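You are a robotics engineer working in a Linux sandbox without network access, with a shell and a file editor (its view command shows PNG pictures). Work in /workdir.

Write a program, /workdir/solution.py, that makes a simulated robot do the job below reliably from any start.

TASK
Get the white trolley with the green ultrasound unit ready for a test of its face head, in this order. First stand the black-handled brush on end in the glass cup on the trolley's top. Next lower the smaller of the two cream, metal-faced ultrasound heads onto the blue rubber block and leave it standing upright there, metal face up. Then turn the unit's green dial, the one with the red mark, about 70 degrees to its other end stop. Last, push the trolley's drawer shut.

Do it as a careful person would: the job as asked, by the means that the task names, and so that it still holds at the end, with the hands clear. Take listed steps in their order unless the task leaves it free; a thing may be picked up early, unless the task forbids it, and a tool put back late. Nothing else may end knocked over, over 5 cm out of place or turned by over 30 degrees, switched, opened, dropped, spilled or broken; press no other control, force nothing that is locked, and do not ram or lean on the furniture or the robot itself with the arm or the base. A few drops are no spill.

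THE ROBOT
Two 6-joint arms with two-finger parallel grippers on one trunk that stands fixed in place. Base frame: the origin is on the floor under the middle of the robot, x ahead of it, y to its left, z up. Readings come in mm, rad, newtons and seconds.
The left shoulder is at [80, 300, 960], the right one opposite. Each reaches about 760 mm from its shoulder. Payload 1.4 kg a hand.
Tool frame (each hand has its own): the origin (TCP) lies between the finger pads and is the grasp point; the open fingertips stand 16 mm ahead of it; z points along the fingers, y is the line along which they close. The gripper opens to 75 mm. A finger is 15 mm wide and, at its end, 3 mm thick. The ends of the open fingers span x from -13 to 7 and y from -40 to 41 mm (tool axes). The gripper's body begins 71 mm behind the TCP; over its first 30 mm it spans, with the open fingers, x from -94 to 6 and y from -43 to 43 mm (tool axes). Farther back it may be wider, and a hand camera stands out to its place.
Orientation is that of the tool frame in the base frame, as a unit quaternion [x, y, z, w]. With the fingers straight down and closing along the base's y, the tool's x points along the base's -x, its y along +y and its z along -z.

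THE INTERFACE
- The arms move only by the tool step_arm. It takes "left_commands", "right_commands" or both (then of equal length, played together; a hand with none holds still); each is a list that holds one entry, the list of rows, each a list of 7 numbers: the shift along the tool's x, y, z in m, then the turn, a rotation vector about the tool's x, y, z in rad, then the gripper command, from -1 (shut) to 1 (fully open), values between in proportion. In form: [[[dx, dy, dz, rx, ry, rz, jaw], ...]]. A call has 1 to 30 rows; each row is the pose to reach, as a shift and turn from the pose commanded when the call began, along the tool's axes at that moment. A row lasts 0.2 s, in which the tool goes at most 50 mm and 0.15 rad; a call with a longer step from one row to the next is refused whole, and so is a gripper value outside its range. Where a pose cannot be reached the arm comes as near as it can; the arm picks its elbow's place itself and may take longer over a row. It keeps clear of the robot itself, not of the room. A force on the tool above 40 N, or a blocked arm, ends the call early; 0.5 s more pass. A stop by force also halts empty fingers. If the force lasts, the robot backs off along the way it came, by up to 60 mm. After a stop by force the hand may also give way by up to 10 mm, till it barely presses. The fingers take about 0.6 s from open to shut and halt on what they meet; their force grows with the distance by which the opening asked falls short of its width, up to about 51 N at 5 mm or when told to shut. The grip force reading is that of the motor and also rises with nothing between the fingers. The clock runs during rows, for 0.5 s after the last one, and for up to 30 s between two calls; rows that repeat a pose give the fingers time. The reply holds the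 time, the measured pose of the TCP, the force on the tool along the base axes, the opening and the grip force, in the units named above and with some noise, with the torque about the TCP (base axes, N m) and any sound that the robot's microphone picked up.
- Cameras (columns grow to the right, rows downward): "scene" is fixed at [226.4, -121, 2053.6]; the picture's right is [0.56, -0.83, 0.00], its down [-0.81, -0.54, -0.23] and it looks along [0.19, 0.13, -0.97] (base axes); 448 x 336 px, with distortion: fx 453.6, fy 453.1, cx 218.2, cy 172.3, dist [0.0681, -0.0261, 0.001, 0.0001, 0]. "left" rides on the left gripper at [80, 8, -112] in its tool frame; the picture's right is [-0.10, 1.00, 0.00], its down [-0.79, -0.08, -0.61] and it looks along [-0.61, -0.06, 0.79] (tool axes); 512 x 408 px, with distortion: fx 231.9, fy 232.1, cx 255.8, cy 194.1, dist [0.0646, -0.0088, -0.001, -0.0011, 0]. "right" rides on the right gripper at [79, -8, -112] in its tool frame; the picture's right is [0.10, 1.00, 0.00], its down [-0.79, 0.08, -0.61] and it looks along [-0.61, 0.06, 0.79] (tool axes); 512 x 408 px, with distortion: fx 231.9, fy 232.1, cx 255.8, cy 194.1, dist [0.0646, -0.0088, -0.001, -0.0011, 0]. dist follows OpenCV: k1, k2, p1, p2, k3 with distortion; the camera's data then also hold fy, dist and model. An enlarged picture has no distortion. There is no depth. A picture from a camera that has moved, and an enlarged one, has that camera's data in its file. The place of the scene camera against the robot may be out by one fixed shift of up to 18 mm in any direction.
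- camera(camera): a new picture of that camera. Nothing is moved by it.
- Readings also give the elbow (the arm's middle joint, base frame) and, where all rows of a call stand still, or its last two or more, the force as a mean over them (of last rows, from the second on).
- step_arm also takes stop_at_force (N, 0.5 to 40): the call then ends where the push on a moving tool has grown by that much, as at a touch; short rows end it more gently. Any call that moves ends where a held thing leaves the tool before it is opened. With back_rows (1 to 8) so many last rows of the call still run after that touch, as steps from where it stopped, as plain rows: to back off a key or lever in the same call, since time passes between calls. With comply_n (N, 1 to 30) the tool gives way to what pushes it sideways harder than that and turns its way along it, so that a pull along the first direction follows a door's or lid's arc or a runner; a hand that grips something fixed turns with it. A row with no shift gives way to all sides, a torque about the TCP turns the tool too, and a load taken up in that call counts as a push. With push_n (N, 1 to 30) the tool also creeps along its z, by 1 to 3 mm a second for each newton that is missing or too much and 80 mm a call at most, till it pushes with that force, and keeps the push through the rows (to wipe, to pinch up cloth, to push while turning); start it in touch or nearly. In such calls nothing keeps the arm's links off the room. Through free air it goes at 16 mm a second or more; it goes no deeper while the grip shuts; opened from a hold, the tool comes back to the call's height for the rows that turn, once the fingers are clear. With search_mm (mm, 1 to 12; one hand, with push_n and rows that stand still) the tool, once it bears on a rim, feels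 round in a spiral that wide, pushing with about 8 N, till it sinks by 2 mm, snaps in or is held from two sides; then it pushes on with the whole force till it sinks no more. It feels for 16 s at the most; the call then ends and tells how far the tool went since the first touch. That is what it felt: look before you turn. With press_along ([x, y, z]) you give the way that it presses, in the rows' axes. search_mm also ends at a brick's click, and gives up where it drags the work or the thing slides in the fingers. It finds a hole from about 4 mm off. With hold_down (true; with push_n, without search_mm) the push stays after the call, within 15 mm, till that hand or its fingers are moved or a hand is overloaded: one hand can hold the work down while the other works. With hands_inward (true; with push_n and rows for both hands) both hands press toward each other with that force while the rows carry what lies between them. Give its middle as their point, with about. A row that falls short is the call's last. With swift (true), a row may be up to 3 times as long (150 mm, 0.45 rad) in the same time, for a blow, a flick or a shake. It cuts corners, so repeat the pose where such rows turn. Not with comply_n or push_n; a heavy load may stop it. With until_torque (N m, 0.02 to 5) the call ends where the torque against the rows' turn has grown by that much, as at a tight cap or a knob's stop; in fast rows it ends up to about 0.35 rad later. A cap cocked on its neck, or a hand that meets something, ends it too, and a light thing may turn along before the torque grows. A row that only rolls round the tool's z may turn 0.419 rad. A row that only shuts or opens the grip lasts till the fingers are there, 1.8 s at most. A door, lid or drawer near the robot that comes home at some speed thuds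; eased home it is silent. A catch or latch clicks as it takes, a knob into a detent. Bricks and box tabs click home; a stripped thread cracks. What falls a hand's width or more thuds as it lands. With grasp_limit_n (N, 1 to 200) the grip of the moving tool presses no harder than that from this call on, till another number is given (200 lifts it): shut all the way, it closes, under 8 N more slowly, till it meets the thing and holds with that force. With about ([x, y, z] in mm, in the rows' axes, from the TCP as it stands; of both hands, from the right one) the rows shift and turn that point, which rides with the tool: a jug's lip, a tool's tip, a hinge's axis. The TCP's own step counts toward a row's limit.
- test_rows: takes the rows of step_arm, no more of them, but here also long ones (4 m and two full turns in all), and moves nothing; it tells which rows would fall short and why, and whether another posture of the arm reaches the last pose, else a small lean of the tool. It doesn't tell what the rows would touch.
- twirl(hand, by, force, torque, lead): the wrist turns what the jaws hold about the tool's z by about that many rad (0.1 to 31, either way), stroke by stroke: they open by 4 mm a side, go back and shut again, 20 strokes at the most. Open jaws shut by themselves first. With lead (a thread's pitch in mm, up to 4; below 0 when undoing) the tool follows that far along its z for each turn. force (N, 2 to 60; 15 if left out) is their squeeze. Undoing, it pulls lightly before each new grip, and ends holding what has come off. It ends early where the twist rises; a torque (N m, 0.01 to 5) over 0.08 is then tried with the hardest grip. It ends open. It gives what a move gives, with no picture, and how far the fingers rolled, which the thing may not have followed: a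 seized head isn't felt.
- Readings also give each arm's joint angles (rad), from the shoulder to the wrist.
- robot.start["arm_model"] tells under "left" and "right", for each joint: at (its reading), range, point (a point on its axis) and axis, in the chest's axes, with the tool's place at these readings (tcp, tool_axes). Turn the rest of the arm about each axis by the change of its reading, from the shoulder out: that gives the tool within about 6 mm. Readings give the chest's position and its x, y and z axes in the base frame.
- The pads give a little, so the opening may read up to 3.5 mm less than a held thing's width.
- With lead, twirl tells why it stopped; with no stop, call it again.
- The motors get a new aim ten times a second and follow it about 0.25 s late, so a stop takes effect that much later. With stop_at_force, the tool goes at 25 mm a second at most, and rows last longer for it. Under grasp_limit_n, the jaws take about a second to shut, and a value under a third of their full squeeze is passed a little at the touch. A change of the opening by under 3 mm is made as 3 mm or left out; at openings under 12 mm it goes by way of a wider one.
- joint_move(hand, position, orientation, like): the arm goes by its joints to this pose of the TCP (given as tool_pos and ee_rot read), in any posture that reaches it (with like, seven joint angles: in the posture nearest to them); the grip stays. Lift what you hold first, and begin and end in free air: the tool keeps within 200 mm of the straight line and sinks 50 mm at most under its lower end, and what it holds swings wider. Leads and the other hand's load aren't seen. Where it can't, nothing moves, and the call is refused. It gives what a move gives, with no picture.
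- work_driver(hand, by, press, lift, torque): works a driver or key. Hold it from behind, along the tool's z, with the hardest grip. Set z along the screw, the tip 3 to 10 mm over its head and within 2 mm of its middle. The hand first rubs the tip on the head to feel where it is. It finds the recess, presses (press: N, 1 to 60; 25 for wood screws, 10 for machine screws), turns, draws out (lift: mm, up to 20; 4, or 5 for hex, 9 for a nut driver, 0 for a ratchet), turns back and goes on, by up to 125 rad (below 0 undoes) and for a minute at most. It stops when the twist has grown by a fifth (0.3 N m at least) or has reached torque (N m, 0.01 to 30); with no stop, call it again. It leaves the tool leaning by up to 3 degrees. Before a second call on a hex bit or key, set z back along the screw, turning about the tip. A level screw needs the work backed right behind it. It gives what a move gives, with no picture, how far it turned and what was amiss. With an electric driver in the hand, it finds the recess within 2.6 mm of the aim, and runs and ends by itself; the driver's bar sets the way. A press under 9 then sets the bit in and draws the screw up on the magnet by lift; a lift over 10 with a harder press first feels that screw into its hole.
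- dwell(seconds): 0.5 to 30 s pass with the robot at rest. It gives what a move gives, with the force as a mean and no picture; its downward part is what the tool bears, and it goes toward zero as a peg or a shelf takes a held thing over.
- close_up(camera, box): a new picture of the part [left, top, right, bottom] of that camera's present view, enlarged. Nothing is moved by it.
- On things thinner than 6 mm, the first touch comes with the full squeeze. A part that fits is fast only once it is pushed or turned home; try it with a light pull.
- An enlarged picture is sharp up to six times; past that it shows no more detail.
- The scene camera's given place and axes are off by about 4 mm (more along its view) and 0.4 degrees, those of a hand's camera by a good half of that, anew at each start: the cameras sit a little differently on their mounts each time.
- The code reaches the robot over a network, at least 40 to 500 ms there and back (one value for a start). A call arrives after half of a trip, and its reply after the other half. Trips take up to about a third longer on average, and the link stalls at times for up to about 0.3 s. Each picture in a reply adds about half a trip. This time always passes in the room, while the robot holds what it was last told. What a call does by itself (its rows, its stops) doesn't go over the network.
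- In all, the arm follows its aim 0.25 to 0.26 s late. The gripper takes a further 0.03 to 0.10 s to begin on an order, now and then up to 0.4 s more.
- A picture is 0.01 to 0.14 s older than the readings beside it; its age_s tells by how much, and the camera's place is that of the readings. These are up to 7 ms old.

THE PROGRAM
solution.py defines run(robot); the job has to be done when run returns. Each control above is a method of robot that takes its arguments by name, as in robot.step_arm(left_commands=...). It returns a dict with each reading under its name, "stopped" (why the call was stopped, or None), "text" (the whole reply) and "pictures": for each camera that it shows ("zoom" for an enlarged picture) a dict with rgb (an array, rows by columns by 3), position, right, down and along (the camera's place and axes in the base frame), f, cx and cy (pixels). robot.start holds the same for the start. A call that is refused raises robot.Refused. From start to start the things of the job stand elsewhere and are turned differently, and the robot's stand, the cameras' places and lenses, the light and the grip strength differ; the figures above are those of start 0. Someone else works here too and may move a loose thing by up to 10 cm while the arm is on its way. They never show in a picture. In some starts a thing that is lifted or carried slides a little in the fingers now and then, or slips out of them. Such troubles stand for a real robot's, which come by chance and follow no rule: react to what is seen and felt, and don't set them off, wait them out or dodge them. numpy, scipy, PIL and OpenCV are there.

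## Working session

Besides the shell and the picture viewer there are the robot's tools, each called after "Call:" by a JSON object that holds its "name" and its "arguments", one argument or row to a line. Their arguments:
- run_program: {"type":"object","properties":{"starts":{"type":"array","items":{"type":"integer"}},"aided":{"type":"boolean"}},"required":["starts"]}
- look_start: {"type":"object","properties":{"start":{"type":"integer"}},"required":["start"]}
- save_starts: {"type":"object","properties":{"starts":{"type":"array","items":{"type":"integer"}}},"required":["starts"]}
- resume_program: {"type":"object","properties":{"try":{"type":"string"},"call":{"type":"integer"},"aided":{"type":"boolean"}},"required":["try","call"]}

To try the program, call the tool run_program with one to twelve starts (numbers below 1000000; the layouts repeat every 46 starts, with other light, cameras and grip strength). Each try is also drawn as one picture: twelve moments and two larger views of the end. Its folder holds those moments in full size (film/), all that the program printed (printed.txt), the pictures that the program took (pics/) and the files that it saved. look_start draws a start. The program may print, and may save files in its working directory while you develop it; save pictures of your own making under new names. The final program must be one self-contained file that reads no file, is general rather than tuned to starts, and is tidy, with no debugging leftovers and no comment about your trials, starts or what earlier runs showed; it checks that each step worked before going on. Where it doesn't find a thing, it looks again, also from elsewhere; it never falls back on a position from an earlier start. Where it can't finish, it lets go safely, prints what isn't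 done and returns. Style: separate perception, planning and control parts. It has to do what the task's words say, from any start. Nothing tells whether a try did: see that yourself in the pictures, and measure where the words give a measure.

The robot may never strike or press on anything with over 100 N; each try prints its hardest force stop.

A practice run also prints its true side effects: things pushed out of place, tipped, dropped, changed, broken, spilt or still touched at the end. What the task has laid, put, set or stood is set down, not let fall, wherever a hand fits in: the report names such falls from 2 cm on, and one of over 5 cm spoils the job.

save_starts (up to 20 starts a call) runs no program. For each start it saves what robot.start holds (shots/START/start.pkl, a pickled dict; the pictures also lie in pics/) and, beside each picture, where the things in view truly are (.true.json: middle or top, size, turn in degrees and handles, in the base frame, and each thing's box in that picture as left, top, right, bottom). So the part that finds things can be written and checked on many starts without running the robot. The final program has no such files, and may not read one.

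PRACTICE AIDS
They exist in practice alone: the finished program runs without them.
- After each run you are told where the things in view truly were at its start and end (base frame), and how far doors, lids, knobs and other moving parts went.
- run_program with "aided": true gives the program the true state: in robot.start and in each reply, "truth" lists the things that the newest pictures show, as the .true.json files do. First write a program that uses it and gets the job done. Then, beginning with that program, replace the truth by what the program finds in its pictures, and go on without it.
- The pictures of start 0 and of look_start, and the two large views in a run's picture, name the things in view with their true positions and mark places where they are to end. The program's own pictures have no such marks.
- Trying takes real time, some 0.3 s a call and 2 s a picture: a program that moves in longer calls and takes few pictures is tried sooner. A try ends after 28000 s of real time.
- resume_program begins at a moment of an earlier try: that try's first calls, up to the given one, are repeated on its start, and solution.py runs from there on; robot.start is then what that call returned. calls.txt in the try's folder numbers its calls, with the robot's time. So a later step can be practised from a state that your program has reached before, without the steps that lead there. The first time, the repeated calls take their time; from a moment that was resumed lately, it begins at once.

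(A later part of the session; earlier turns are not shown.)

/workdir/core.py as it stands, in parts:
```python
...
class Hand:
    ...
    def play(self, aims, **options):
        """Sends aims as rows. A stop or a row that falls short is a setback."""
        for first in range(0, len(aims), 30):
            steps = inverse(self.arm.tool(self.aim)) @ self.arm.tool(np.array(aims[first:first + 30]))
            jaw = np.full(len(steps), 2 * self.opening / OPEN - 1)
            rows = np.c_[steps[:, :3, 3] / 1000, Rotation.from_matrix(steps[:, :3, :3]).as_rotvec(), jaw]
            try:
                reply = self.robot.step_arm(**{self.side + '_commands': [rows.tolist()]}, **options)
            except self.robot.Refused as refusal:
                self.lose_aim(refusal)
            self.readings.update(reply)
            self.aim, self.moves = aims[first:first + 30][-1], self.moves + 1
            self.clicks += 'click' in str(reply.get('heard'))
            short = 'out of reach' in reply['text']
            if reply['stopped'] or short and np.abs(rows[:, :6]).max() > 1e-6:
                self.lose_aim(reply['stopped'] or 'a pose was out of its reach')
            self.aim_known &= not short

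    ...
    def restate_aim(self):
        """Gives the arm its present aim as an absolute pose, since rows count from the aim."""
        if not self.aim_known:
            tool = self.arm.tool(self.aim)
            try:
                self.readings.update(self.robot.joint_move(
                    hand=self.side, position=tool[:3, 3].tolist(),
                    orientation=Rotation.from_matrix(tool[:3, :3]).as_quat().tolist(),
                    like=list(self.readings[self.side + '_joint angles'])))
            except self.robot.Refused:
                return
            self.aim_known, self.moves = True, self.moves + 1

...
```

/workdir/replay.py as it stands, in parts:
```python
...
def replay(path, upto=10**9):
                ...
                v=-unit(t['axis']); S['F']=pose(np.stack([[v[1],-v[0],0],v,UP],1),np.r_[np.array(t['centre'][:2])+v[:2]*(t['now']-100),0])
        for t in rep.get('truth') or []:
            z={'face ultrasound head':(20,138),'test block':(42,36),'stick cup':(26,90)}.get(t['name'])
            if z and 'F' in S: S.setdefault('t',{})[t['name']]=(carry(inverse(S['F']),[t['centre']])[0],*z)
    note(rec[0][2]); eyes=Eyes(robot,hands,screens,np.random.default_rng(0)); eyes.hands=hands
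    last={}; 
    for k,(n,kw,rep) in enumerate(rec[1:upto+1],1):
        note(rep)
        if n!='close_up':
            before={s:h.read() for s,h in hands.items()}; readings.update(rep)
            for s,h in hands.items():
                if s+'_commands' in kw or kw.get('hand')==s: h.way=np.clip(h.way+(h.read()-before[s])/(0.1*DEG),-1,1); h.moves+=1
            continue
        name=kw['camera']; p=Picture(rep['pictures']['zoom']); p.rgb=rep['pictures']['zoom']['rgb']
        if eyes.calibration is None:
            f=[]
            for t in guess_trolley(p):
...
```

View /workdir/runs/048_start2045/film.png

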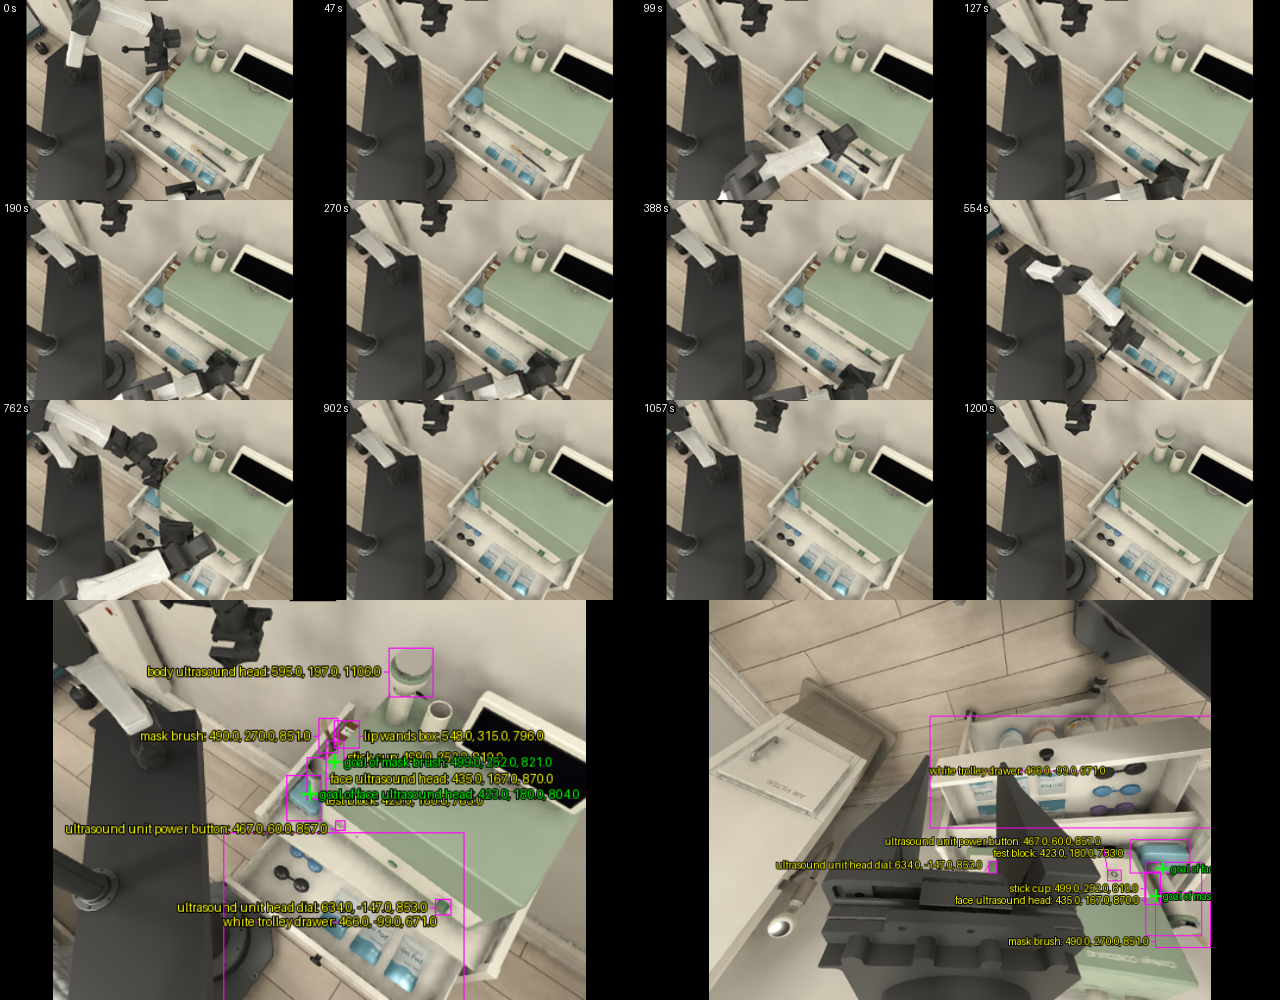

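```bash
cd /workdir && cat src/7_job.py
```

```text
# ======================================================================================================================
# The job
# ======================================================================================================================

STRIP = np.array([[-230, 200, 850], [-230, 100, 805], [-190, 10, 890], [-190, 10, 790]])
LEDGE = np.array([[-120, 20, 770], [0, 20, 770], [120, 20, 770], [230, 20, 770]])
UNDER_EDGE = LEDGE + (0, 60, 0)
Looks = namedtuple('Looks', 'finders shown fit glimpse middle')
LOOKS = {'head': Looks([find_head, find_fallen_head], (.3, .3, .45), (.78, .45, .53), np.inf, 90),
         'block': Looks([find_block], .55, .75, .55, 30),
         'cup': Looks([find_cup], (.75, .4, .7), (.72, 0, .58), .55, 60),
         'brush': Looks([find_lying_brush], (.25, .3, 0, .2), (.6, .35, 0, .5), .85, 100)}
HELD = {'brush': (BRUSH, (.3, 0, 0, .2), (.6, 0, 0, .5)), 'head': (HEAD, (.3, .2, .4), (.55, .3, .45))}


class Job:
    def __init__(self, robot):
        self.rng, readings = np.random.default_rng(0), dict(robot.start)
        self.hands = {side: Hand(robot, side, readings) for side in ('left', 'right')}
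        self.eyes = Eyes(robot, self.hands, self.screens, self.rng)
        self.things, self.handled, self.drawer = {}, set(), None
        self.posts = {side: [] for side in self.hands}
        self.delivered, self.bristles_down, self.dial_way = set(), False, None

    # ---- moving about

    def other(self, hand):
        return self.hands['left' if hand.side == 'right' else 'right']

    def planner(self, hand, opening=None, other_at=None):
        """A planner for things as they are, or with another opening, or with the other arm at other joint angles."""
        room, other = obstacles(self.things, self.drawer or 0), self.other(hand)
        if self.drawer is None:
            room['unseen'] = [[-280, 280, KNOB[Y] - DRAWER_TRAVEL, 0, 0, TOP - 20, 0]]
        if self.is_lost('head'):
            room['lost'] = [[-280, 280, -15, 260, TOP, TOP + HEAD_HEIGHT, 0]]
        planner = Planner(hand.arm, self.eyes.calibration, room,
                          (other.arm, other.joints() if other_at is None else other_at),
                          hand.width() if opening is None else opening)
        return planner.holding(*hand.hold[:2]) if hand.hold else planner

    def planners(self, opening):
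        return [self.planner(hand, opening, self.other(hand).arm.rest) for hand in self.hands.values()]

    def margin(self, hand):
        return (55, 35, 25)[min(self.eyes.aligned[hand.side], 2)]

    def travel(self, hand, goal, pace=0.85):
        hand.restate_aim()
        planner = self.planner(hand)
        for extra in (15, 0, -12) if hand.hold else (5, -3, -12):
            route = planner.route(hand.joints(), goal, self.margin(hand) + extra, self.rng)
            if route is not None:
                return hand.travel(route, pace)
        raise Setback(f'there is no way for the {hand.side} arm')

    def rest(self, hand):
        """Takes an empty hand out of the other's way."""
        if not hand.hold and np.abs(hand.joints() - hand.arm.rest).max() > 8 * DEG:
            self.travel(hand, hand.arm.rest)

    def take_post(self, hand, targets, but=None, other_at=None, **wishes):
        """Brings a hand to where its camera sees the targets, clear of where the other arm is or is going to be."""
        self.rest(self.other(hand))
        plan = plan_view(self.planner(hand, None, other_at), hand.joints(), np.array(targets, float),
                         np.r_[SOLIDS, self.screens(but)], self.margin(hand) + 5, self.posts[hand.side][-4:],
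                         self.rng, **wishes)
        if plan:
            self.posts[hand.side].append(plan.joints[0])
            self.travel(hand, plan.joints[0])
        return plan is not None

    def start_on(self, hand, plan, opening):
        """Brings a hand to the first pose of a plan."""
        self.rest(self.other(hand))
        hand.grip(opening)
        self.travel(hand, plan.joints[0])

    # ---- looking

    def middle(self, name):
        return carry(self.things[name], [(0, 0, LOOKS[name].middle)])[0]

    def finder(self, name):
        return LOOKS[name].finders[-1 if name in self.things and lies(self.things[name]) else 0]

    def screens(self, but=None):
        """Boxes round the known things, as they block the view."""
        sizes = {'head': (20, HEAD_HEIGHT), 'block': (42, BLOCK_HEIGHT), 'cup': (26, CUP_HEIGHT)}
        frames = self.things | {h.hold.name: h.tool() @ h.hold.pose for h in self.hands.values() if h.hold}
        boxes = [post(*frame[:3, 3], frame[Z, 3] + sizes[name][1], 0, sizes[name][0])[:6]
                 for name, frame in frames.items() if name != but and name in sizes and not lies(frame)]
        return np.reshape(boxes + list(drawer_walls(self.drawer) if self.drawer and but != 'drawer' else []), (-1, 6))

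    def spot(self, name, views, lost=False, lenience=0.):
        """Notes where a thing is, if these views show it anywhere."""
        looks, views = LOOKS[name], [view.behind(self.screens(name)) for view in views]
        if not views:
            return False
        finders = looks.finders if lost else [self.finder(name)]
        match = max((finder(views, self.rng) for finder in finders), key=lambda found: found.score)
        sure = match.sure(np.subtract(looks.shown, 0 if name in HELD else lenience), looks.fit)
        if sure:
            self.things[name] = match.pose
        return sure

    def confirm(self, name, views):
        """Whether these views show a thing close to its known place. A clear sight, unlike a glimpse, refines that."""
        looks, views = LOOKS[name], [view.behind(self.screens(name)) for view in views]
        match = self.finder(name)(views, self.rng, self.things[name]) if views else None
        if not match or length(carry(match.pose, [looks.middle * UP])[0] - self.middle(name)) > 16:
            return False
        if match.sure(looks.shown, looks.fit):
            self.things[name] = match.pose
            return True
        return match.shown[0] > .25 and match.fit[0] > looks.glimpse

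    def locate(self, name):
        """Finds a thing afresh: where it was, else all over the trolley, from other places too if need be."""
        areas = [np.r_[LEDGE, UNDER_EDGE], STRIP] if name == 'brush' else [STRIP, LEDGE]
        if name in self.handled:
            areas.insert(1, grid((-170, 0, 170), [-15 - self.drawer / 2], [TRAY]))
        near = [[self.middle(name)]] * 3 if name in self.things else []
        free = [hand for hand in self.hands.values() if not hand.hold]
        for attempt, targets in enumerate(near + [area for area in areas for _ in free] * 2):
            lost = attempt >= len(near)
            if attempt:
                self.take_post(free[attempt % len(free)], targets, name)
            views = self.eyes.views(np.mean(targets, 0), 400 if lost else 170)
            if self.spot(name, views, lost and bool(self.handled), min(0.1 * attempt, 0.4)):
                return self.things[name]
        if name not in self.handled:
            raise Trouble(f'the {name} was not found')
        self.widen_drawer(f'the {name} was not found')
        return self.locate(name)

    def glances(self, what, targets, span, hand, **wishes):
        """Yields views of the targets: from where the cameras are, then from one other place after another."""
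        for attempt in range(7):
            if attempt:
                self.take_post(hand if attempt % 2 else self.other(hand), targets, what, distance=(170, 350), **wishes)
            yield [view.behind(self.screens(what)) for view in self.eyes.views(np.mean(targets, 0), span)]

    def inspect(self, what, finder, targets, span, shown, fit, hand):
        """Matches a shape near the targets; None if no view shows it."""
        for attempt, views in enumerate(self.glances(what, targets, span, hand)):
            match = finder(views, self.rng) if views else None
            if match and match.sure(shown, np.multiply(fit, 1 if attempt < 5 else 0.9)):
                return match
        return None

    def read_dial(self, hand):
        for views in self.glances('dial', [DIAL], 40, hand, along=FRONT):
            angle = find_mark(views)
            if angle is not None:
                return angle
        raise Trouble("the dial's mark was not seen")

    def read_drawer(self, hand):
        out = 160 if self.drawer is None else self.drawer
        match = self.inspect('drawer', find_drawer, [KNOB - (0, out * part, 0) for part in (0.5, 1)], 100 + out / 2,
                             (.6, .3), (.7, .7), hand)
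        if not match:
            raise Trouble("the drawer's knob was not seen")
        self.drawer = max(match.values[0], 0)
        return match.values[0]

    def find_trolley(self):
        for withdraw in (Hand.rise, Hand.swing_out):
            for hand in self.hands.values():
                withdraw(hand)
            if self.eyes.find_trolley() or self.eyes.find_trolley():
                return
        raise Trouble('the trolley was not found')

    def survey(self):
        """Lets each arm learn its errors from several views of the trolley, and finds the things."""
        views = []
        for hand in self.hands.values():
            for targets in [np.r_[STRIP[2:], LEDGE], STRIP, LEDGE] * 2:
                if self.eyes.aligned[hand.side] < 3 and self.take_post(hand, targets, distance=(220, 520)):
                    views += self.eyes.views(targets.mean(0), 1000, [hand.side])
                    self.spot('head', views)
        for name in LOOKS:
            if not self.spot(name, views):
                self.locate(name)
        self.read_drawer(self.hands['right'])

    # ---- holding

    def holder(self, name):
        return next((hand for hand in self.hands.values() if hand.hold and hand.hold.name == name), None)

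    def is_lost(self, name):
        return name not in self.things and not self.holder(name)

    def close_in(self, hand, name, pick, opening, gap):
        """Comes up to a thing in two stages, looking at it anew from each; returns the path to where it now is."""
        planned, tools = self.things[name], pick.tools
        body = carry(planned, BALLS[name][:, :3])
        self.start_on(hand, pick, opening)
        self.handled.add(name)
        self.delivered.discard(name)
        for stage in range(2):
            if stage:
                hand.line(pose(place=gap * unit(tools[0, :3, 3] - tools[-1, :3, 3])) @ tools[-1], 0.35, 3)
            cameras = [hand.side], [self.other(hand).side, 'scene']
            if not any(self.confirm(name, self.eyes.views(self.middle(name), 170, names)) for names in cameras):
                raise Setback(f'the {name} is not where it was')
            change = self.things[name] @ inverse(planned)
            if length(carry(change, body) - body).max() > 12:
                raise Setback(f'the {name} has been moved')
            tools = change @ pick.tools
        return tools

    def grasp(self, hand, name, tools, opening):
        """Shuts the fingers at the end of a path. A thing that lay on its side is drawn clear of edges and lifted."""
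        hand.grip(0, 35)
        frame = self.things.pop(name)
        held = inverse(tools[-1]) @ frame
        hand.hold = Hold(name, held, opening, tools, held)
        self.check_hold(hand)
        if lies(frame):
            hand.line(shift(y=-overhang(name, frame)) @ [shift(z=6) @ tools[-1], tools[0]], 0.3)
            self.check_hold(hand)

    def check_hold(self, hand):
        if not hand.has_hold():
            raise Setback(f'the {hand.hold.name} is not in the fingers')

    def review_hold(self, hand, views):
        """Notes how the held thing now lies in the fingers, if the views show it."""
        self.check_hold(hand)
        shape, shown, fit = HELD[hand.hold.name]
        views = [view.behind(self.screens(hand.hold.name)) for view in views]
        match = find_held(views, shape, hand.tool(), hand.hold.pose, self.rng) if views else None
        if match and match.sure(shown, fit):
            hand.hold = hand.hold._replace(pose=inverse(hand.tool()) @ match.pose)

    def release(self, hand):
        """Opens the fingers and draws them back."""
        name, held, opening = hand.hold[:3]
        self.things[name], hand.hold = hand.tool() @ held, None
        hand.grip(opening)
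        hand.retreat(60 if name == 'brush' else 75)

    def put_down(self, hand, tools):
        """Sets the held thing down along a path like the one for picking it up."""
        self.rest(self.other(hand))
        self.travel(hand, self.planner(hand).joints(tools[0])[0], 0.5)
        hand.line(shift(z=12) @ tools[-1], 0.3, 3)
        hand.line(shift(z=-4) @ tools[-1], 0.15)
        self.release(hand)

    def put_back(self, hand):
        """Returns the held thing to where it was taken, allowing for its shift in the fingers if the arm can."""
        name, held, opening, path, first = hand.hold
        self.delivered.discard(name)
        adjusted = self.planner(hand, opening).without(name).best(
            (path @ first @ inverse(held))[None], 0, 0, 20, ('board', 'drawer', 'tray', 'block'))
        self.put_down(hand, adjusted.tools if adjusted else path)

    def has_arrived(self, name, hand):
        """Whether a thing that left the fingers at or near its goal stands there; if not, it counts as lost."""
        if self.holder(name) or name not in self.delivered:
            return False
        if not (self.brush_stands if name == 'brush' else self.head_stands)(hand):
            self.delivered.discard(name)
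            self.things.pop(name, None)
        return name in self.delivered

    # ---- the brush

    def pinch_brush(self, hand, pick):
        """The fingertips feel for the board twice, wide and then nearly shut, so that they close below the middle.

        A leaning hand aims a little beyond the brush, so that its higher finger comes down behind it."""
        tools = self.close_in(hand, 'brush', pick, BRUSH_OPENING, 18)
        low = shift(*6 * tools[-1, Z, Y] * tools[-1, :2, Y], -2) @ tools[-1]
        hand.line(low, 0.15)
        hand.grip(15)
        hand.line(low, 0.15, force=-3 * UP)
        self.things['brush'] = squared(self.things['brush'], tools[-1])
        self.grasp(hand, 'brush', tools, BRUSH_OPENING)

    def brush_drags(self, first):
        brush = self.things['brush']
        return [cheapest([plan_brush_drag(planner, brush), plan_brush_fish(planner, brush, first)])
                for planner in self.planners(0)]

    def drag_brush(self, first):
        """Draws the brush away from the unit under shut fingertips."""
        for looked in (False, True):
            plan, hand = self.choose('brush', self.brush_drags(first))
            self.start_on(hand, plan, 0)
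            if not looked:
                self.locate('brush')
        _, ready, *inward, on, off, away = plan.tools
        hand.line(ready, 0.25, 1.5)
        for tool in inward:
            hand.line(tool, 0.08)
        hand.line(shift(z=-8) @ on, 0.1, force=-3 * UP)
        hand.line(shift(y=-6, z=-6) @ off, 0.1, force=FRONT - 3 * UP)
        self.things['brush'] = off @ inverse(on) @ self.things['brush']
        hand.line(away, 0.3)

    def take_brush(self):
        """Picks up the brush for the cup; if that goes badly from where it lies, it is first brought elsewhere."""
        for attempt in range(9):
            brush = self.locate('brush')
            scene = self.planners(BRUSH_OPENING), brush, self.things['cup']
            upright, upended, shifted = plan_brush(*scene, False), None, None
            if not upright or upright.cost > 6:
                upended, shifted = plan_brush(*scene, True), attempt < 6 and plan_brush_shift(*scene)
            move = cheapest([upright, upended, shifted])
            cramped = move and (move is upended or move.pick.cost > 12) and self.middle('brush')[Y] > 35
            if not move and in_drawer(brush):
                self.widen_drawer('the brush is out of reach')
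            elif not move or cramped and attempt < 4 and any(self.brush_drags(attempt == 0)):
                self.drag_brush(attempt == 0)
            else:
                hand, self.bristles_down = self.hands[move.side], move is upended
                self.pinch_brush(hand, move.pick)
                if move is not shifted:
                    return hand
                self.put_down(hand, move.place.tools)
        raise Trouble('the brush could not be brought within reach')

    def stand_brush(self):
        if self.has_arrived('brush', self.hands['left']):
            return
        hand = self.holder('brush') or self.take_brush()
        for _ in range(5):
            place = plan_brush_place(self.planner(hand, BRUSH_OPENING, self.other(hand).arm.rest), self.things['cup'],
                                     hand.hold.pose, self.bristles_down, hand.joints())
            if not place:
                self.put_back(hand)
                raise Setback('the brush, as it was held, could not go into the cup')
            end = hand.hold.pose @ brush_end(self.bristles_down)
            off = length((hand.tool() @ end - place.tools[0] @ end)[:3, 3])
            if off < 12 and np.abs(hand.joints() - place.joints[0]).max() < 0.4:
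                break
            self.rest(self.other(hand))
            self.travel(hand, place.joints[0], 0.5)
            views = self.eyes.views(self.middle('cup') + 70 * UP, 190)
            self.review_hold(hand, views + self.eyes.views(hand.tool()[:3, 3], 150, [hand.side]))
            if not self.confirm('cup', views):
                self.locate('cup')
        else:
            raise Setback('the brush could not be brought over the cup')
        self.rest(self.other(hand))
        self.delivered.add('brush')
        hand.line(place.tools[[0, -2]], 0.25, 3)
        self.check_hold(hand)
        self.release(hand)
        if not self.has_arrived('brush', hand):
            raise Setback('the brush is not standing in the cup')

    def brush_stands(self, hand):
        """Bristles down, the ferrule is inside the amber glass, where its colour doesn't tell."""
        def finder(views, rng):
            match = find_standing_brush(views, self.things['cup'], self.bristles_down, rng)
            return match if match.score > 900 else None

        gold = 0 if self.bristles_down else .5
        match = self.inspect('cup', finder, [self.middle('cup') + 60 * UP], 150, (.2, gold, 0, .2),
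                             (.25 if gold else .4, gold, 0, .58), hand)
        if match:
            self.things['brush'] = match.pose
        return match is not None

    # ---- the head

    def take_head(self):
        head = self.locate('head')
        opening = NECK_OPENING if lies(head) else HEAD_OPENING
        move = plan_head(self.planners(opening), head, self.things['block'])
        if not move and in_drawer(head):
            self.widen_drawer('the head is out of reach')
            return self.take_head()
        if not move:
            raise Setback('the head is out of reach')
        hand = self.hands[move.side]
        tools = self.close_in(hand, 'head', move.pick, opening, 42)
        hand.line(tools[-1], 0.25, 2.5)
        self.grasp(hand, 'head', tools, opening)
        return hand

    def head_path(self, hand):
        """The held head's way onto the block. If none sets out from where it is, it is brought over the block first."""
        held, opening = hand.hold.pose, hand.hold.opening
        planner, head, block = self.planner(hand, opening), hand.tool() @ held, self.things['block']
        place = None if lies(head) else plan_head_carry(planner, head, block, held)
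        if not place:
            self.rest(self.other(hand))
            place = plan_head_place(self.planner(hand, opening), block, held, hand.joints())
            if not place:
                self.put_back(hand)
                raise Setback('the head, as it was held, could not go onto the block')
            self.travel(hand, place.joints[0], 0.4)
        return place

    def review_head(self, hand):
        """Looks at the block and the held head; returns how far the head is off and how much it leans."""
        middle = self.middle('block') + 90 * UP
        views = self.eyes.views(middle, 130, [self.other(hand).side]) + self.eyes.views(middle, 170, [hand.side])
        self.review_hold(hand, views)
        if not self.confirm('block', views):
            self.locate('block')
        head = hand.tool() @ hand.hold.pose
        return length((head - self.things['block'])[:2, 3]), np.arccos(min(head[Z, Z], 1))

    def set_head(self):
        if self.has_arrived('head', self.hands['left']):
            return
        hand = self.holder('head') or self.take_head()
        hand.line(self.head_path(hand).tools[1], 0.25)
        self.review_hold(hand, self.eyes.views(carry(hand.tool() @ hand.hold.pose, [70 * UP])[0], 170, [hand.side]))
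        for first in (True, False, False, False, False, False):
            place = self.head_path(hand)
            hand.line(place.tools[1], 0.25, 4)
            self.delivered.add('head')
            hand.line(place.tools[2 if first else 3:4], 0.3, 2.5)
            if first:
                self.take_post(self.other(hand), self.middle('block') + np.outer((0, 70, 150), UP), 'head',
                               place.joints[3:], along=hand.tool()[:3, Y])
            off, lean = self.review_head(hand)
            if off < 10 and lean < 2.5 * DEG:
                down = shift(z=TOP + BLOCK_HEIGHT - (hand.tool() @ hand.hold.pose)[Z, 3]) @ hand.tool()
                for handed_over in (0, WEIGHTS['head']):
                    hand.line(shift(z=-2) @ down, 0.12, force=-handed_over * UP)
                off, lean = self.review_head(hand)
                if off < 18 and lean < 3.5 * DEG:
                    break
        else:
            raise Setback('the head could not be brought upright over the block')
        self.release(hand)
        if not self.has_arrived('head', hand):
            raise Setback('the head is not standing on the block')

    def head_stands(self, hand):
        def finder(views, rng):
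            return find_head(views, rng, z=TOP + BLOCK_HEIGHT)

        match = self.inspect('head', finder, [self.middle('block') + 100 * UP], 150, *LOOKS['head'][1:3], hand)
        if match:
            self.things['head'] = match.pose
        return match is not None and length((match.pose - self.things['block'])[:2, 3]) < 32

    # ---- the dial and the drawer

    def choose(self, what, plans):
        """The cheapest of the two arms' plans, and that arm."""
        options = [(plan, hand) for plan, hand in zip(plans, self.hands.values()) if plan]
        if not options:
            raise Trouble(f'the {what} is out of reach')
        return min(options, key=lambda option: option[0].cost)

    def twist_dial(self, hand, plan):
        self.start_on(hand, plan, DIAL_OPENING)
        hand.line(plan.tools[1] @ shift(z=-22), 0.3, 3)
        self.eyes.views(DIAL, 1000, [hand.side])
        hand.line(plan.tools[1], 0.15, 2.5)
        if not WIDTHS['dial'][0] < hand.grip(0, 25) < WIDTHS['dial'][1]:
            raise Setback('the dial is not in the fingers')
        hand.line(plan.tools[2:-1], 0.5)
        hand.grip(DIAL_OPENING)
        hand.line(plan.tools[-1], 0.25)

    def rub_dial(self, hand, plan, force):
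        """Rolls the dial under the edge of a finger that bears down on it with that force."""
        self.start_on(hand, plan, RUB_OPENING)
        hand.line(plan.tools[1], 0.15, 2)
        hand.line(plan.tools[2], 0.1)
        hand.line(hand.tool(), 0.25, force=-force * UP)
        hand.line(plan.tools[3], 0.1, force=force * (unit(plan.tools[3, :3, 3] - plan.tools[2, :3, 3]) / 2 - UP))
        hand.line(plan.tools[4:], 0.2)

    def turn_dial(self):
        """The mark sweeps evenly about upright. It is stroked across until the dial clicks or goes no further."""
        angle, stalls, force = self.read_dial(self.hands['right']), 0, 6
        way = self.dial_way = self.dial_way or -np.sign(angle)
        for _ in range(9):
            stroke = np.clip(DIAL_SWEEP / 2 - way * angle, 0, DIAL_SWEEP - 6 * DEG) + 20 * DEG
            twists = [plan_dial(planner, way * stroke) for planner in self.planners(DIAL_OPENING)]
            plans = twists if any(twists) else [plan_dial_rub(planner, way) for planner in self.planners(RUB_OPENING)]
            plan, hand = self.choose('dial', plans)
            clicks = hand.clicks
            if any(twists):
                self.twist_dial(hand, plan)
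            else:
                self.rub_dial(hand, plan, force)
            before, angle = angle, self.read_dial(hand)
            stalls = stalls + 1 if way * (angle - before) < 6 * DEG else 0
            force = min(force + 3 * stalls, 15)
            if way * angle > DIAL_SWEEP / 2 - 12 * DEG and (hand.clicks > clicks or stalls > 1):
                return
        raise Trouble('the dial does not go to its other stop')

    def widen_drawer(self, trouble):
        """Pulls the drawer further out, to get at what has fallen into it; if it is out already, that is trouble."""
        more = min(WIDE_OPEN - self.drawer, 55)
        if more < 20:
            raise Trouble(trouble)
        plan, hand = self.choose('drawer', [plan_drawer_pull(p, self.drawer, more) for p in self.planners(0)])
        self.start_on(hand, plan, 0)
        hand.line(plan.tools[2], 0.25, 3)
        for extra in (4, 20, 40):
            hand.line(shift(y=-extra) @ plan.tools[3], 0.2)
            if hand.tool()[Y, 3] < plan.tools[3][Y, 3] + 10:
                break
        hand.line(shift(y=hand.tool()[Y, 3] + 20 - plan.tools[4][Y, 3]) @ plan.tools[4:], 0.25)
        before, self.drawer = self.drawer, self.drawer + more
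        moved = shift(y=before - self.read_drawer(hand))
        self.things.update({name: moved @ frame for name, frame in self.things.items() if in_drawer(frame)})
        if self.drawer < before + 10:
            raise Setback('the drawer did not come out')

    def shut_drawer(self):
        """Pushes ever harder until the catch clicks, and then looks from afar."""
        out = self.read_drawer(self.hands['right'])
        self.drawer = 0.
        planners, self.drawer = self.planners(0), out
        plan, hand = self.choose('drawer', [plan_drawer(planner, out) for planner in planners])
        self.start_on(hand, plan, 0)
        clicks = hand.clicks
        for beyond in (-15, 6, 16, 28, 42, 58):
            hand.line(shift(y=beyond) @ plan.tools[-1], 0.25 if beyond < 0 else 0.12)
            if hand.clicks > clicks or hand.force() > 30:
                break
        self.drawer = max(plan.tools[-1][Y, 3] - hand.tool()[Y, 3], 0)
        felt_home = hand.clicks > clicks or self.drawer < 3
        hand.line(shift(y=-50 - self.drawer) @ plan.tools[-1], 0.3)
        self.rest(hand)
        if self.read_drawer(hand) > (15 if felt_home else 6):
            raise Setback('the drawer is not shut')

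    # ---- after a setback, and at the end

    def back_off(self):
        """Opens fingers that, given time to shut, hold nothing of use, and draws them back."""
        for hand in self.hands.values():
            if hand.has_hold():
                hand.grip(0)
            if hand.opening < BRUSH_OPENING and not hand.has_hold():
                hand.hold = None
                hand.grip(min(hand.width() + BRUSH_OPENING, OPEN))
                hand.retreat(50)

    def clear_hands(self):
        for hand in self.hands.values():
            if hand.hold:
                self.put_back(hand)
        for hand in self.hands.values():
            self.rest(hand)

    def last_look(self):
        """Checks that the later steps have left the brush and the head standing."""
        for name, stands in (('brush', self.brush_stands), ('head', self.head_stands)):
            if not stands(self.hands['left']):
                raise Trouble(f'the {name} is no longer seen standing in its place')

    def persist(self, step):
        """Carries out a step, trying again after setbacks; if one comes twice running, from the very start."""
        setbacks = []
        for attempt in range(10):
            try:
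                if attempt:
                    self.back_off()
                if attempt > 1 and setbacks[-1] == setbacks[-2]:
                    self.clear_hands()
                return step()
            except Setback as setback:
                setbacks.append(str(setback))
                print(f'Setback: {setback}')
        raise Trouble('no attempt worked')


def run(robot):
    job, failures = Job(robot), (Trouble, Setback, robot.Refused)
    steps = [('stand the brush in the cup', job.stand_brush), ('set the face head on the block', job.set_head),
             ('turn the dial', job.turn_dial), ('shut the drawer', job.shut_drawer),
             ('see that it all still holds', job.last_look)]
    try:
        job.find_trolley()
        job.persist(job.survey)
        while steps:
            job.persist(steps[0][1])
            steps.pop(0)
        print('The job is done.')
    except failures as trouble:
        print(f'Stopped: {trouble}. Not done:', '; '.join(name for name, _ in steps))
    try:
        if job.eyes.calibration:
            job.back_off()
            job.persist(job.clear_hands)
    except failures as trouble:
        print(f'The hands could not be cleared: {trouble}')
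```

```bash
cd /workdir && cat replay.py | head -60; ls; ls runs/048_start2045/film; awk '{printf "%s:%s:%s ", $1,$2,$4} END{print ""}' runs/048_start2045/calls.txt | sed 's/step_arm/s/g; s/close_up/c/g; s/joint_move/j/g' | cut -c1-5000; grep -v "step_arm$\|close_up$\|joint_move$\|camera$" runs/048_start2045/calls.txt | head -20 | cut -c1-200
```

```text
"""Replays a recorded run through core.py's perception: yields (call index, camera name, Picture, camera pose)."""
import pickle, sys
from core import *
from tools import montage
class Fake:
    def __init__(s,start): s.start=start
def replay(path, upto=10**9):
    rec=pickle.load(open(path+'/rec.pkl','rb')); readings=dict(rec[0][2]); robot=Fake(rec[0][2])
    hands={s:Hand(robot,s,readings) for s in('left','right')}; S={}
    def screens():
        b=[post(*p[:2],p[2]-h/2,p[2]+h/2,0,r)[:6] for p,r,h in S.get('t',{}).values()]
        return np.reshape(b,(-1,6))
    def note(rep):
        for t in rep.get('truth') or []:
            if t['name']=='white trolley drawer' and 'F' not in S:
                v=-unit(t['axis']); S['F']=pose(np.stack([[v[1],-v[0],0],v,UP],1),np.r_[np.array(t['centre'][:2])+v[:2]*(t['now']-100),0])
        for t in rep.get('truth') or []:
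            z={'face ultrasound head':(20,138),'test block':(42,36),'stick cup':(26,90)}.get(t['name'])
            if z and 'F' in S: S.setdefault('t',{})[t['name']]=(carry(inverse(S['F']),[t['centre']])[0],*z)
    note(rec[0][2]); eyes=Eyes(robot,hands,screens,np.random.default_rng(0)); eyes.hands=hands
    last={}; 
    for k,(n,kw,rep) in enumerate(rec[1:upto+1],1):
        note(rep)
        if n!='close_up':
            before={s:h.read() for s,h in hands.items()}; readings.update(rep)
            for s,h in hands.items():
                if s+'_commands' in kw or kw.get('hand')==s: h.way=np.clip(h.way+(h.read()-before[s])/(0.1*DEG),-1,1); h.moves+=1
            continue
        name=kw['camera']; p=Picture(rep['pictures']['zoom']); p.rgb=rep['pictures']['zoom']['rgb']
        if eyes.calibration is None:
            f=[]
            for t in guess_trolley(p):
                eyes.use(t); p.cover[:]=1e4; f.append((eyes.fit('scene',p)[1],eyes.calibration.trolley()))
            eyes.use(max(f,key=lambda e:e[0])[1]); continue
        mv=0 if name=='scene' else hands[name].moves
        if last.get(name,[None])[0]!=mv: cam=eyes.fit(name,p)[0]; last[name]=(mv,cam); v=View(p,cam,eyes.white.get(name)); eyes.white[name]=v.white
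        else: cam=last[name][1]; eyes.mask(name,p,cam); v=View(p,cam,eyes.white[name])
        yield k,name,v,eyes
def edges_on(v):
    p=v.picture; im=p.rgb.copy(); e=Edges(p,p.pose); off,clear,shown=e.offsets(3)
    for px,o,c,s in zip(e.pixels,off,clear,shown):
        if s: cv2.circle(im,px.round().astype(int).tolist(),1,(0,255,0) if c>.1 and abs(o)<1.2 else (255,0,0),-1)
    return im
def shape_on(im,v,shape,T,col=(255,0,255)):
    for name,pts,nor,a in shape:
        px,d=v.picture.project(carry(T,pts[::3]))
        for q in px[(d>20)&(np.abs(px).max(1)<3000)].round().astype(int):
            if 0<=q[0]<im.shape[1] and 0<=q[1]<im.shape[0]: im[q[1],q[0]]=col
    return im
if __name__=='__main__':
    want=list(map(int,sys.argv[2:])); ims=[]
    for k,name,v,eyes in replay(sys.argv[1],max(want)):
        if k in want: ims.append(edges_on(v))
    montage(ims,min(len(ims),3),'/workdir/view.png')
a.txt
b.txt
br.sh
build.py
cal
cams.pkl
core.py
core_old.py
drawer.txt
e1.py
e2.py
e3.py
e4.py
e5.py
e6.py
e7.py
e8.py
ed.py
fitbody.py
fits2.pkl
good_v1.py
good_v2.py
harness.py
hyper.npy
inject.py
kin.py
lg.sh
log.txt
mk.sh
o1.txt
o2.txt
old
pics
plan0.py
prep.pkl
probe.py
replay.py
runs
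shorts.py
shots
show.py
solution.py
src
src_ctx10
src_ctx4
src_ctx5
src_ctx6
src_ctx7
src_ctx8
src_ctx9
start0
stitched.pkl
t1.py
t10.py
t11.py
t12.py
t13.py
t14.py
t15.py
t16.py
t16b.py
t17.py
t18.py
t19.py
t2.py
t20.py
t21.py
t22.py
t23.py
t24.py
t25.py
t26.py
t27.py
t28.py
t29.py
t3.py
t30.py
t31.py
t32.py
t33.py
t34.py
t34a.log
t34b.log
t35.py
t36.py
t37.py
t38.py
t39.py
t4.py
t40.py
t41.py
t42.py
t43.py
t44.py
t45.py
t46.py
t47.py
t5.py
t50.py
t51.py
t52.py
t53.py
t54.py
t55.py
t6.py
t60.py
t61.py
t62.py
t7.py
t70.py
t71.py
t72.py
t73.py
t74.py
t75.py
t8.py
t9.py
tmp
tools.py
under.pkl
view.png
vis0.py
x0.pkl
x1.pkl
x10.pkl
x11.pkl
x12.pkl
x13.pkl
x2.pkl
x3.pkl
x4.pkl
x5.pkl
x6.pkl
x7.pkl
x8.pkl
x9.pkl
00_0s.png
01_47s.png
02_99s.png
03_127s.png
04_190s.png
05_270s.png
06_388s.png
07_554s.png
08_762s.png
09_902s.png
10_1057s.png
11_1200s.png
1:2.4:s 2:4.9:s 3:5.5:c 4:9.7:c 5:11.5:j 6:14.3:s 7:15.6:j 8:20.5:s 9:21.0:c 10:27.5:s 11:28.0:c 12:37.5:s 13:38.0:c 14:46.8:s 15:50.1:s 16:50.5:c 17:56.9:s 18:57.4:c 19:63.6:s 20:64.1:c 21:78.7:c 22:79.7:c 23:80.6:c 24:84.8:s 25:85.3:c 26:86.2:c 27:87.4:c 28:88.3:c 29:89.1:c 30:89.8:c 31:94.5:s 32:98.9:s 33:99.5:c 34:100.9:c 35:101.7:c 36:103.2:c 37:104.0:c 38:104.8:c 39:113.8:s 40:118.9:s 41:119.5:c 42:120.3:c 43:121.4:c 44:125.4:s 45:127.2:s 46:130.2:s 47:131.8:s 48:135.1:s 49:139.1:s 50:144.2:s 51:147.2:s 52:147.8:c 53:148.5:c 54:149.6:c 55:156.2:s 56:156.7:c 57:157.6:c 58:158.5:c 59:159.4:c 60:167.8:s 61:172.4:s 62:172.9:c 63:173.7:c 64:174.9:c 65:178.7:s 66:180.5:s 67:183.6:s 68:185.2:s 69:186.9:s 70:190.2:s 71:194.5:s 72:199.7:s 73:202.7:s 74:203.2:c 75:204.1:c 76:205.4:c 77:213.9:s 78:214.3:c 79:215.2:c 80:216.1:c 81:216.9:c 82:225.5:s 83:230.6:s 84:231.1:c 85:231.9:c 86:233.3:c 87:241.3:s 88:241.8:c 89:242.6:c 90:243.5:c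 91:244.3:c 92:248.3:s 93:254.0:s 94:257.3:s 95:258.9:s 96:260.5:s 97:262.1:s 98:266.0:s 99:270.2:s 100:275.4:s 101:278.5:s 102:279.0:c 103:279.8:c 104:280.9:c 105:288.8:s 106:289.3:c 107:290.1:c 108:291.1:c 109:300.2:s 110:304.4:s 111:304.9:c 112:305.8:c 113:307.0:c 114:313.7:s 115:314.3:c 116:315.0:c 117:316.1:c 118:319.9:s 119:324.8:s 120:328.0:s 121:329.6:s 122:332.9:s 123:337.1:s 124:342.6:s 125:345.6:s 126:346.1:c 127:346.8:c 128:347.9:c 129:354.2:s 130:354.7:c 131:355.5:c 132:356.6:c 133:365.0:s 134:369.4:s 135:370.0:c 136:370.8:c 137:371.8:c 138:378.0:s 139:378.5:c 140:379.3:c 141:380.3:c 142:383.9:s 143:388.1:s 144:391.4:s 145:393.0:s 146:396.3:s 147:400.3:s 148:402.1:s 149:405.1:s 150:405.6:c 151:406.4:c 152:407.5:c 153:417.8:s 154:419.0:j 155:424.8:s 156:425.3:c 157:428.5:s 158:429.0:c 159:429.8:c 160:430.8:c 161:442.0:s 162:443.2:j 163:445.2:s 164:445.7:c 165:448.9:s 166:451.4:s 167:451.9:c 168:452.7:c 169:453.7:c 170:464.1:s 171:466.0:s 172:466.5:c 173:470.0:s 174:472.4:s 175:477.3:s 176:477.8:c 177:478.6:c 178:479.9:c 179:480.7:c 180:490.4:s 181:495.2:s 182:495.8:c 183:499.0:s 184:500.6:s 185:501.1:c 186:504.3:s 187:505.9:s 188:508.8:s 189:510.6:s 190:514.0:s 191:518.2:s 192:520.4:s 193:523.0:s 194:523.5:c 195:524.4:c 196:525.4:c 197:535.5:j 198:540.1:s 199:542.1:s 200:550.5:s 201:553.5:s 202:555.2:s 203:558.9:s 204:562.8:s 205:563.3:c 206:564.4:c 207:565.5:c 208:566.5:c 209:567.4:c 210:568.2:c 211:569.0:c 212:585.7:s 213:587.3:s 214:591.5:s 215:592.1:c 216:596.3:s 217:596.9:c 218:600.1:s 219:601.9:s 220:604.4:s 221:606.6:s 222:611.0:s 223:614.5:s 224:617.2:s 225:618.8:s 226:620.4:s 227:622.8:s 228:624.7:s 229:627.6:s 230:628.1:c 231:629.1:c 232:629.9:c 233:630.9:c 234:635.3:s 235:643.3:s 236:644.9:s 237:645.4:c 238:648.8:s 239:649.3:c 240:652.3:s 241:654.1:s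 242:656.6:s 243:658.7:s 244:661.9:s 245:670.0:s 246:674.9:s 247:675.4:c 248:676.1:c 249:677.0:c 250:685.1:s 251:686.8:s 252:688.5:s 253:692.2:s 254:692.7:c 255:693.4:c 256:694.3:c 257:697.4:c 258:698.3:c 259:708.8:s 260:710.6:s 261:712.7:s 262:717.9:s 263:718.4:c 264:721.8:s 265:723.4:s 266:723.9:c 267:727.4:s 268:729.8:s 269:733.2:s 270:733.8:c 271:737.2:s 272:741.3:s 273:742.9:s 274:747.1:s 275:747.5:c 276:748.8:c 277:749.5:c 278:754.6:s 279:757.6:s 280:759.3:s 281:760.9:s 282:761.4:c 283:762.3:c 284:768.3:s 285:770.8:s 286:771.3:c 287:772.2:c 288:776.8:s 289:779.8:s 290:780.3:c 291:781.3:c 292:782.1:c 293:784.3:c 294:785.1:c 295:785.9:c 296:789.5:s 297:793.9:s 298:794.4:c 299:795.4:c 300:796.1:c 301:797.1:c 302:797.8:c 303:802.3:s 304:810.2:s 305:811.6:s 306:812.2:c 307:813.3:c 308:814.1:c 309:815.3:c 310:816.1:c 311:824.8:s 312:826.6:s 313:832.3:s 314:834.7:s 315:836.3:s 316:836.9:c 317:840.4:s 318:841.0:c 319:841.9:c 320:842.8:c 321:843.8:c 322:844.6:c 323:846.2:j 324:850.4:s 325:850.9:c 326:851.7:c 327:852.6:c 328:853.5:c 329:855.7:s 330:859.9:s 331:862.4:s 332:864.0:s 333:864.4:c 334:867.6:s 335:868.2:c 336:869.1:c 337:870.1:c 338:870.9:c 339:872.6:j 340:878.4:s 341:878.8:c 342:879.6:c 343:880.7:c 344:881.5:c 345:883.7:s 346:887.8:s 347:890.2:s 348:891.8:s 349:892.3:c 350:895.5:s 351:896.8:j 352:902.5:s 353:903.0:c 354:903.8:c 355:905.0:c 356:905.7:c 357:909.8:s 358:910.3:c 359:911.1:c 360:912.1:c 361:912.9:c 362:915.0:s 363:921.1:s 364:923.5:s 365:925.1:s 366:925.6:c 367:929.0:s 368:929.5:c 369:930.3:c 370:931.2:c 371:932.0:c 372:933.7:j 373:937.2:s 374:937.7:c 375:938.5:c 376:939.5:c 377:940.2:c 378:942.3:s 379:946.0:s 380:948.4:s 381:950.1:s 382:950.6:c 383:953.9:s 384:955.1:j 385:960.8:s 386:961.2:c 387:962.0:c 388:963.3:c 389:964.1:c 390:968.2:s 391:968.7:c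 392:969.5:c 393:970.7:c 394:971.5:c 395:975.5:s 396:983.5:s 397:984.0:c 398:985.2:c 399:986.1:c 400:987.4:c 401:988.2:c 402:996.6:s 403:998.1:s 404:1003.8:s 405:1006.3:s 406:1007.9:s 407:1008.4:c 408:1011.8:s 409:1013.0:j 410:1018.6:s 411:1019.1:c 412:1020.2:c 413:1021.0:c 414:1022.3:c 415:1023.1:c 416:1027.2:s 417:1027.7:c 418:1028.5:c 419:1029.5:c 420:1030.3:c 421:1034.4:s 422:1042.6:s 423:1043.8:s 424:1044.3:c 425:1045.3:c 426:1046.1:c 427:1047.2
```

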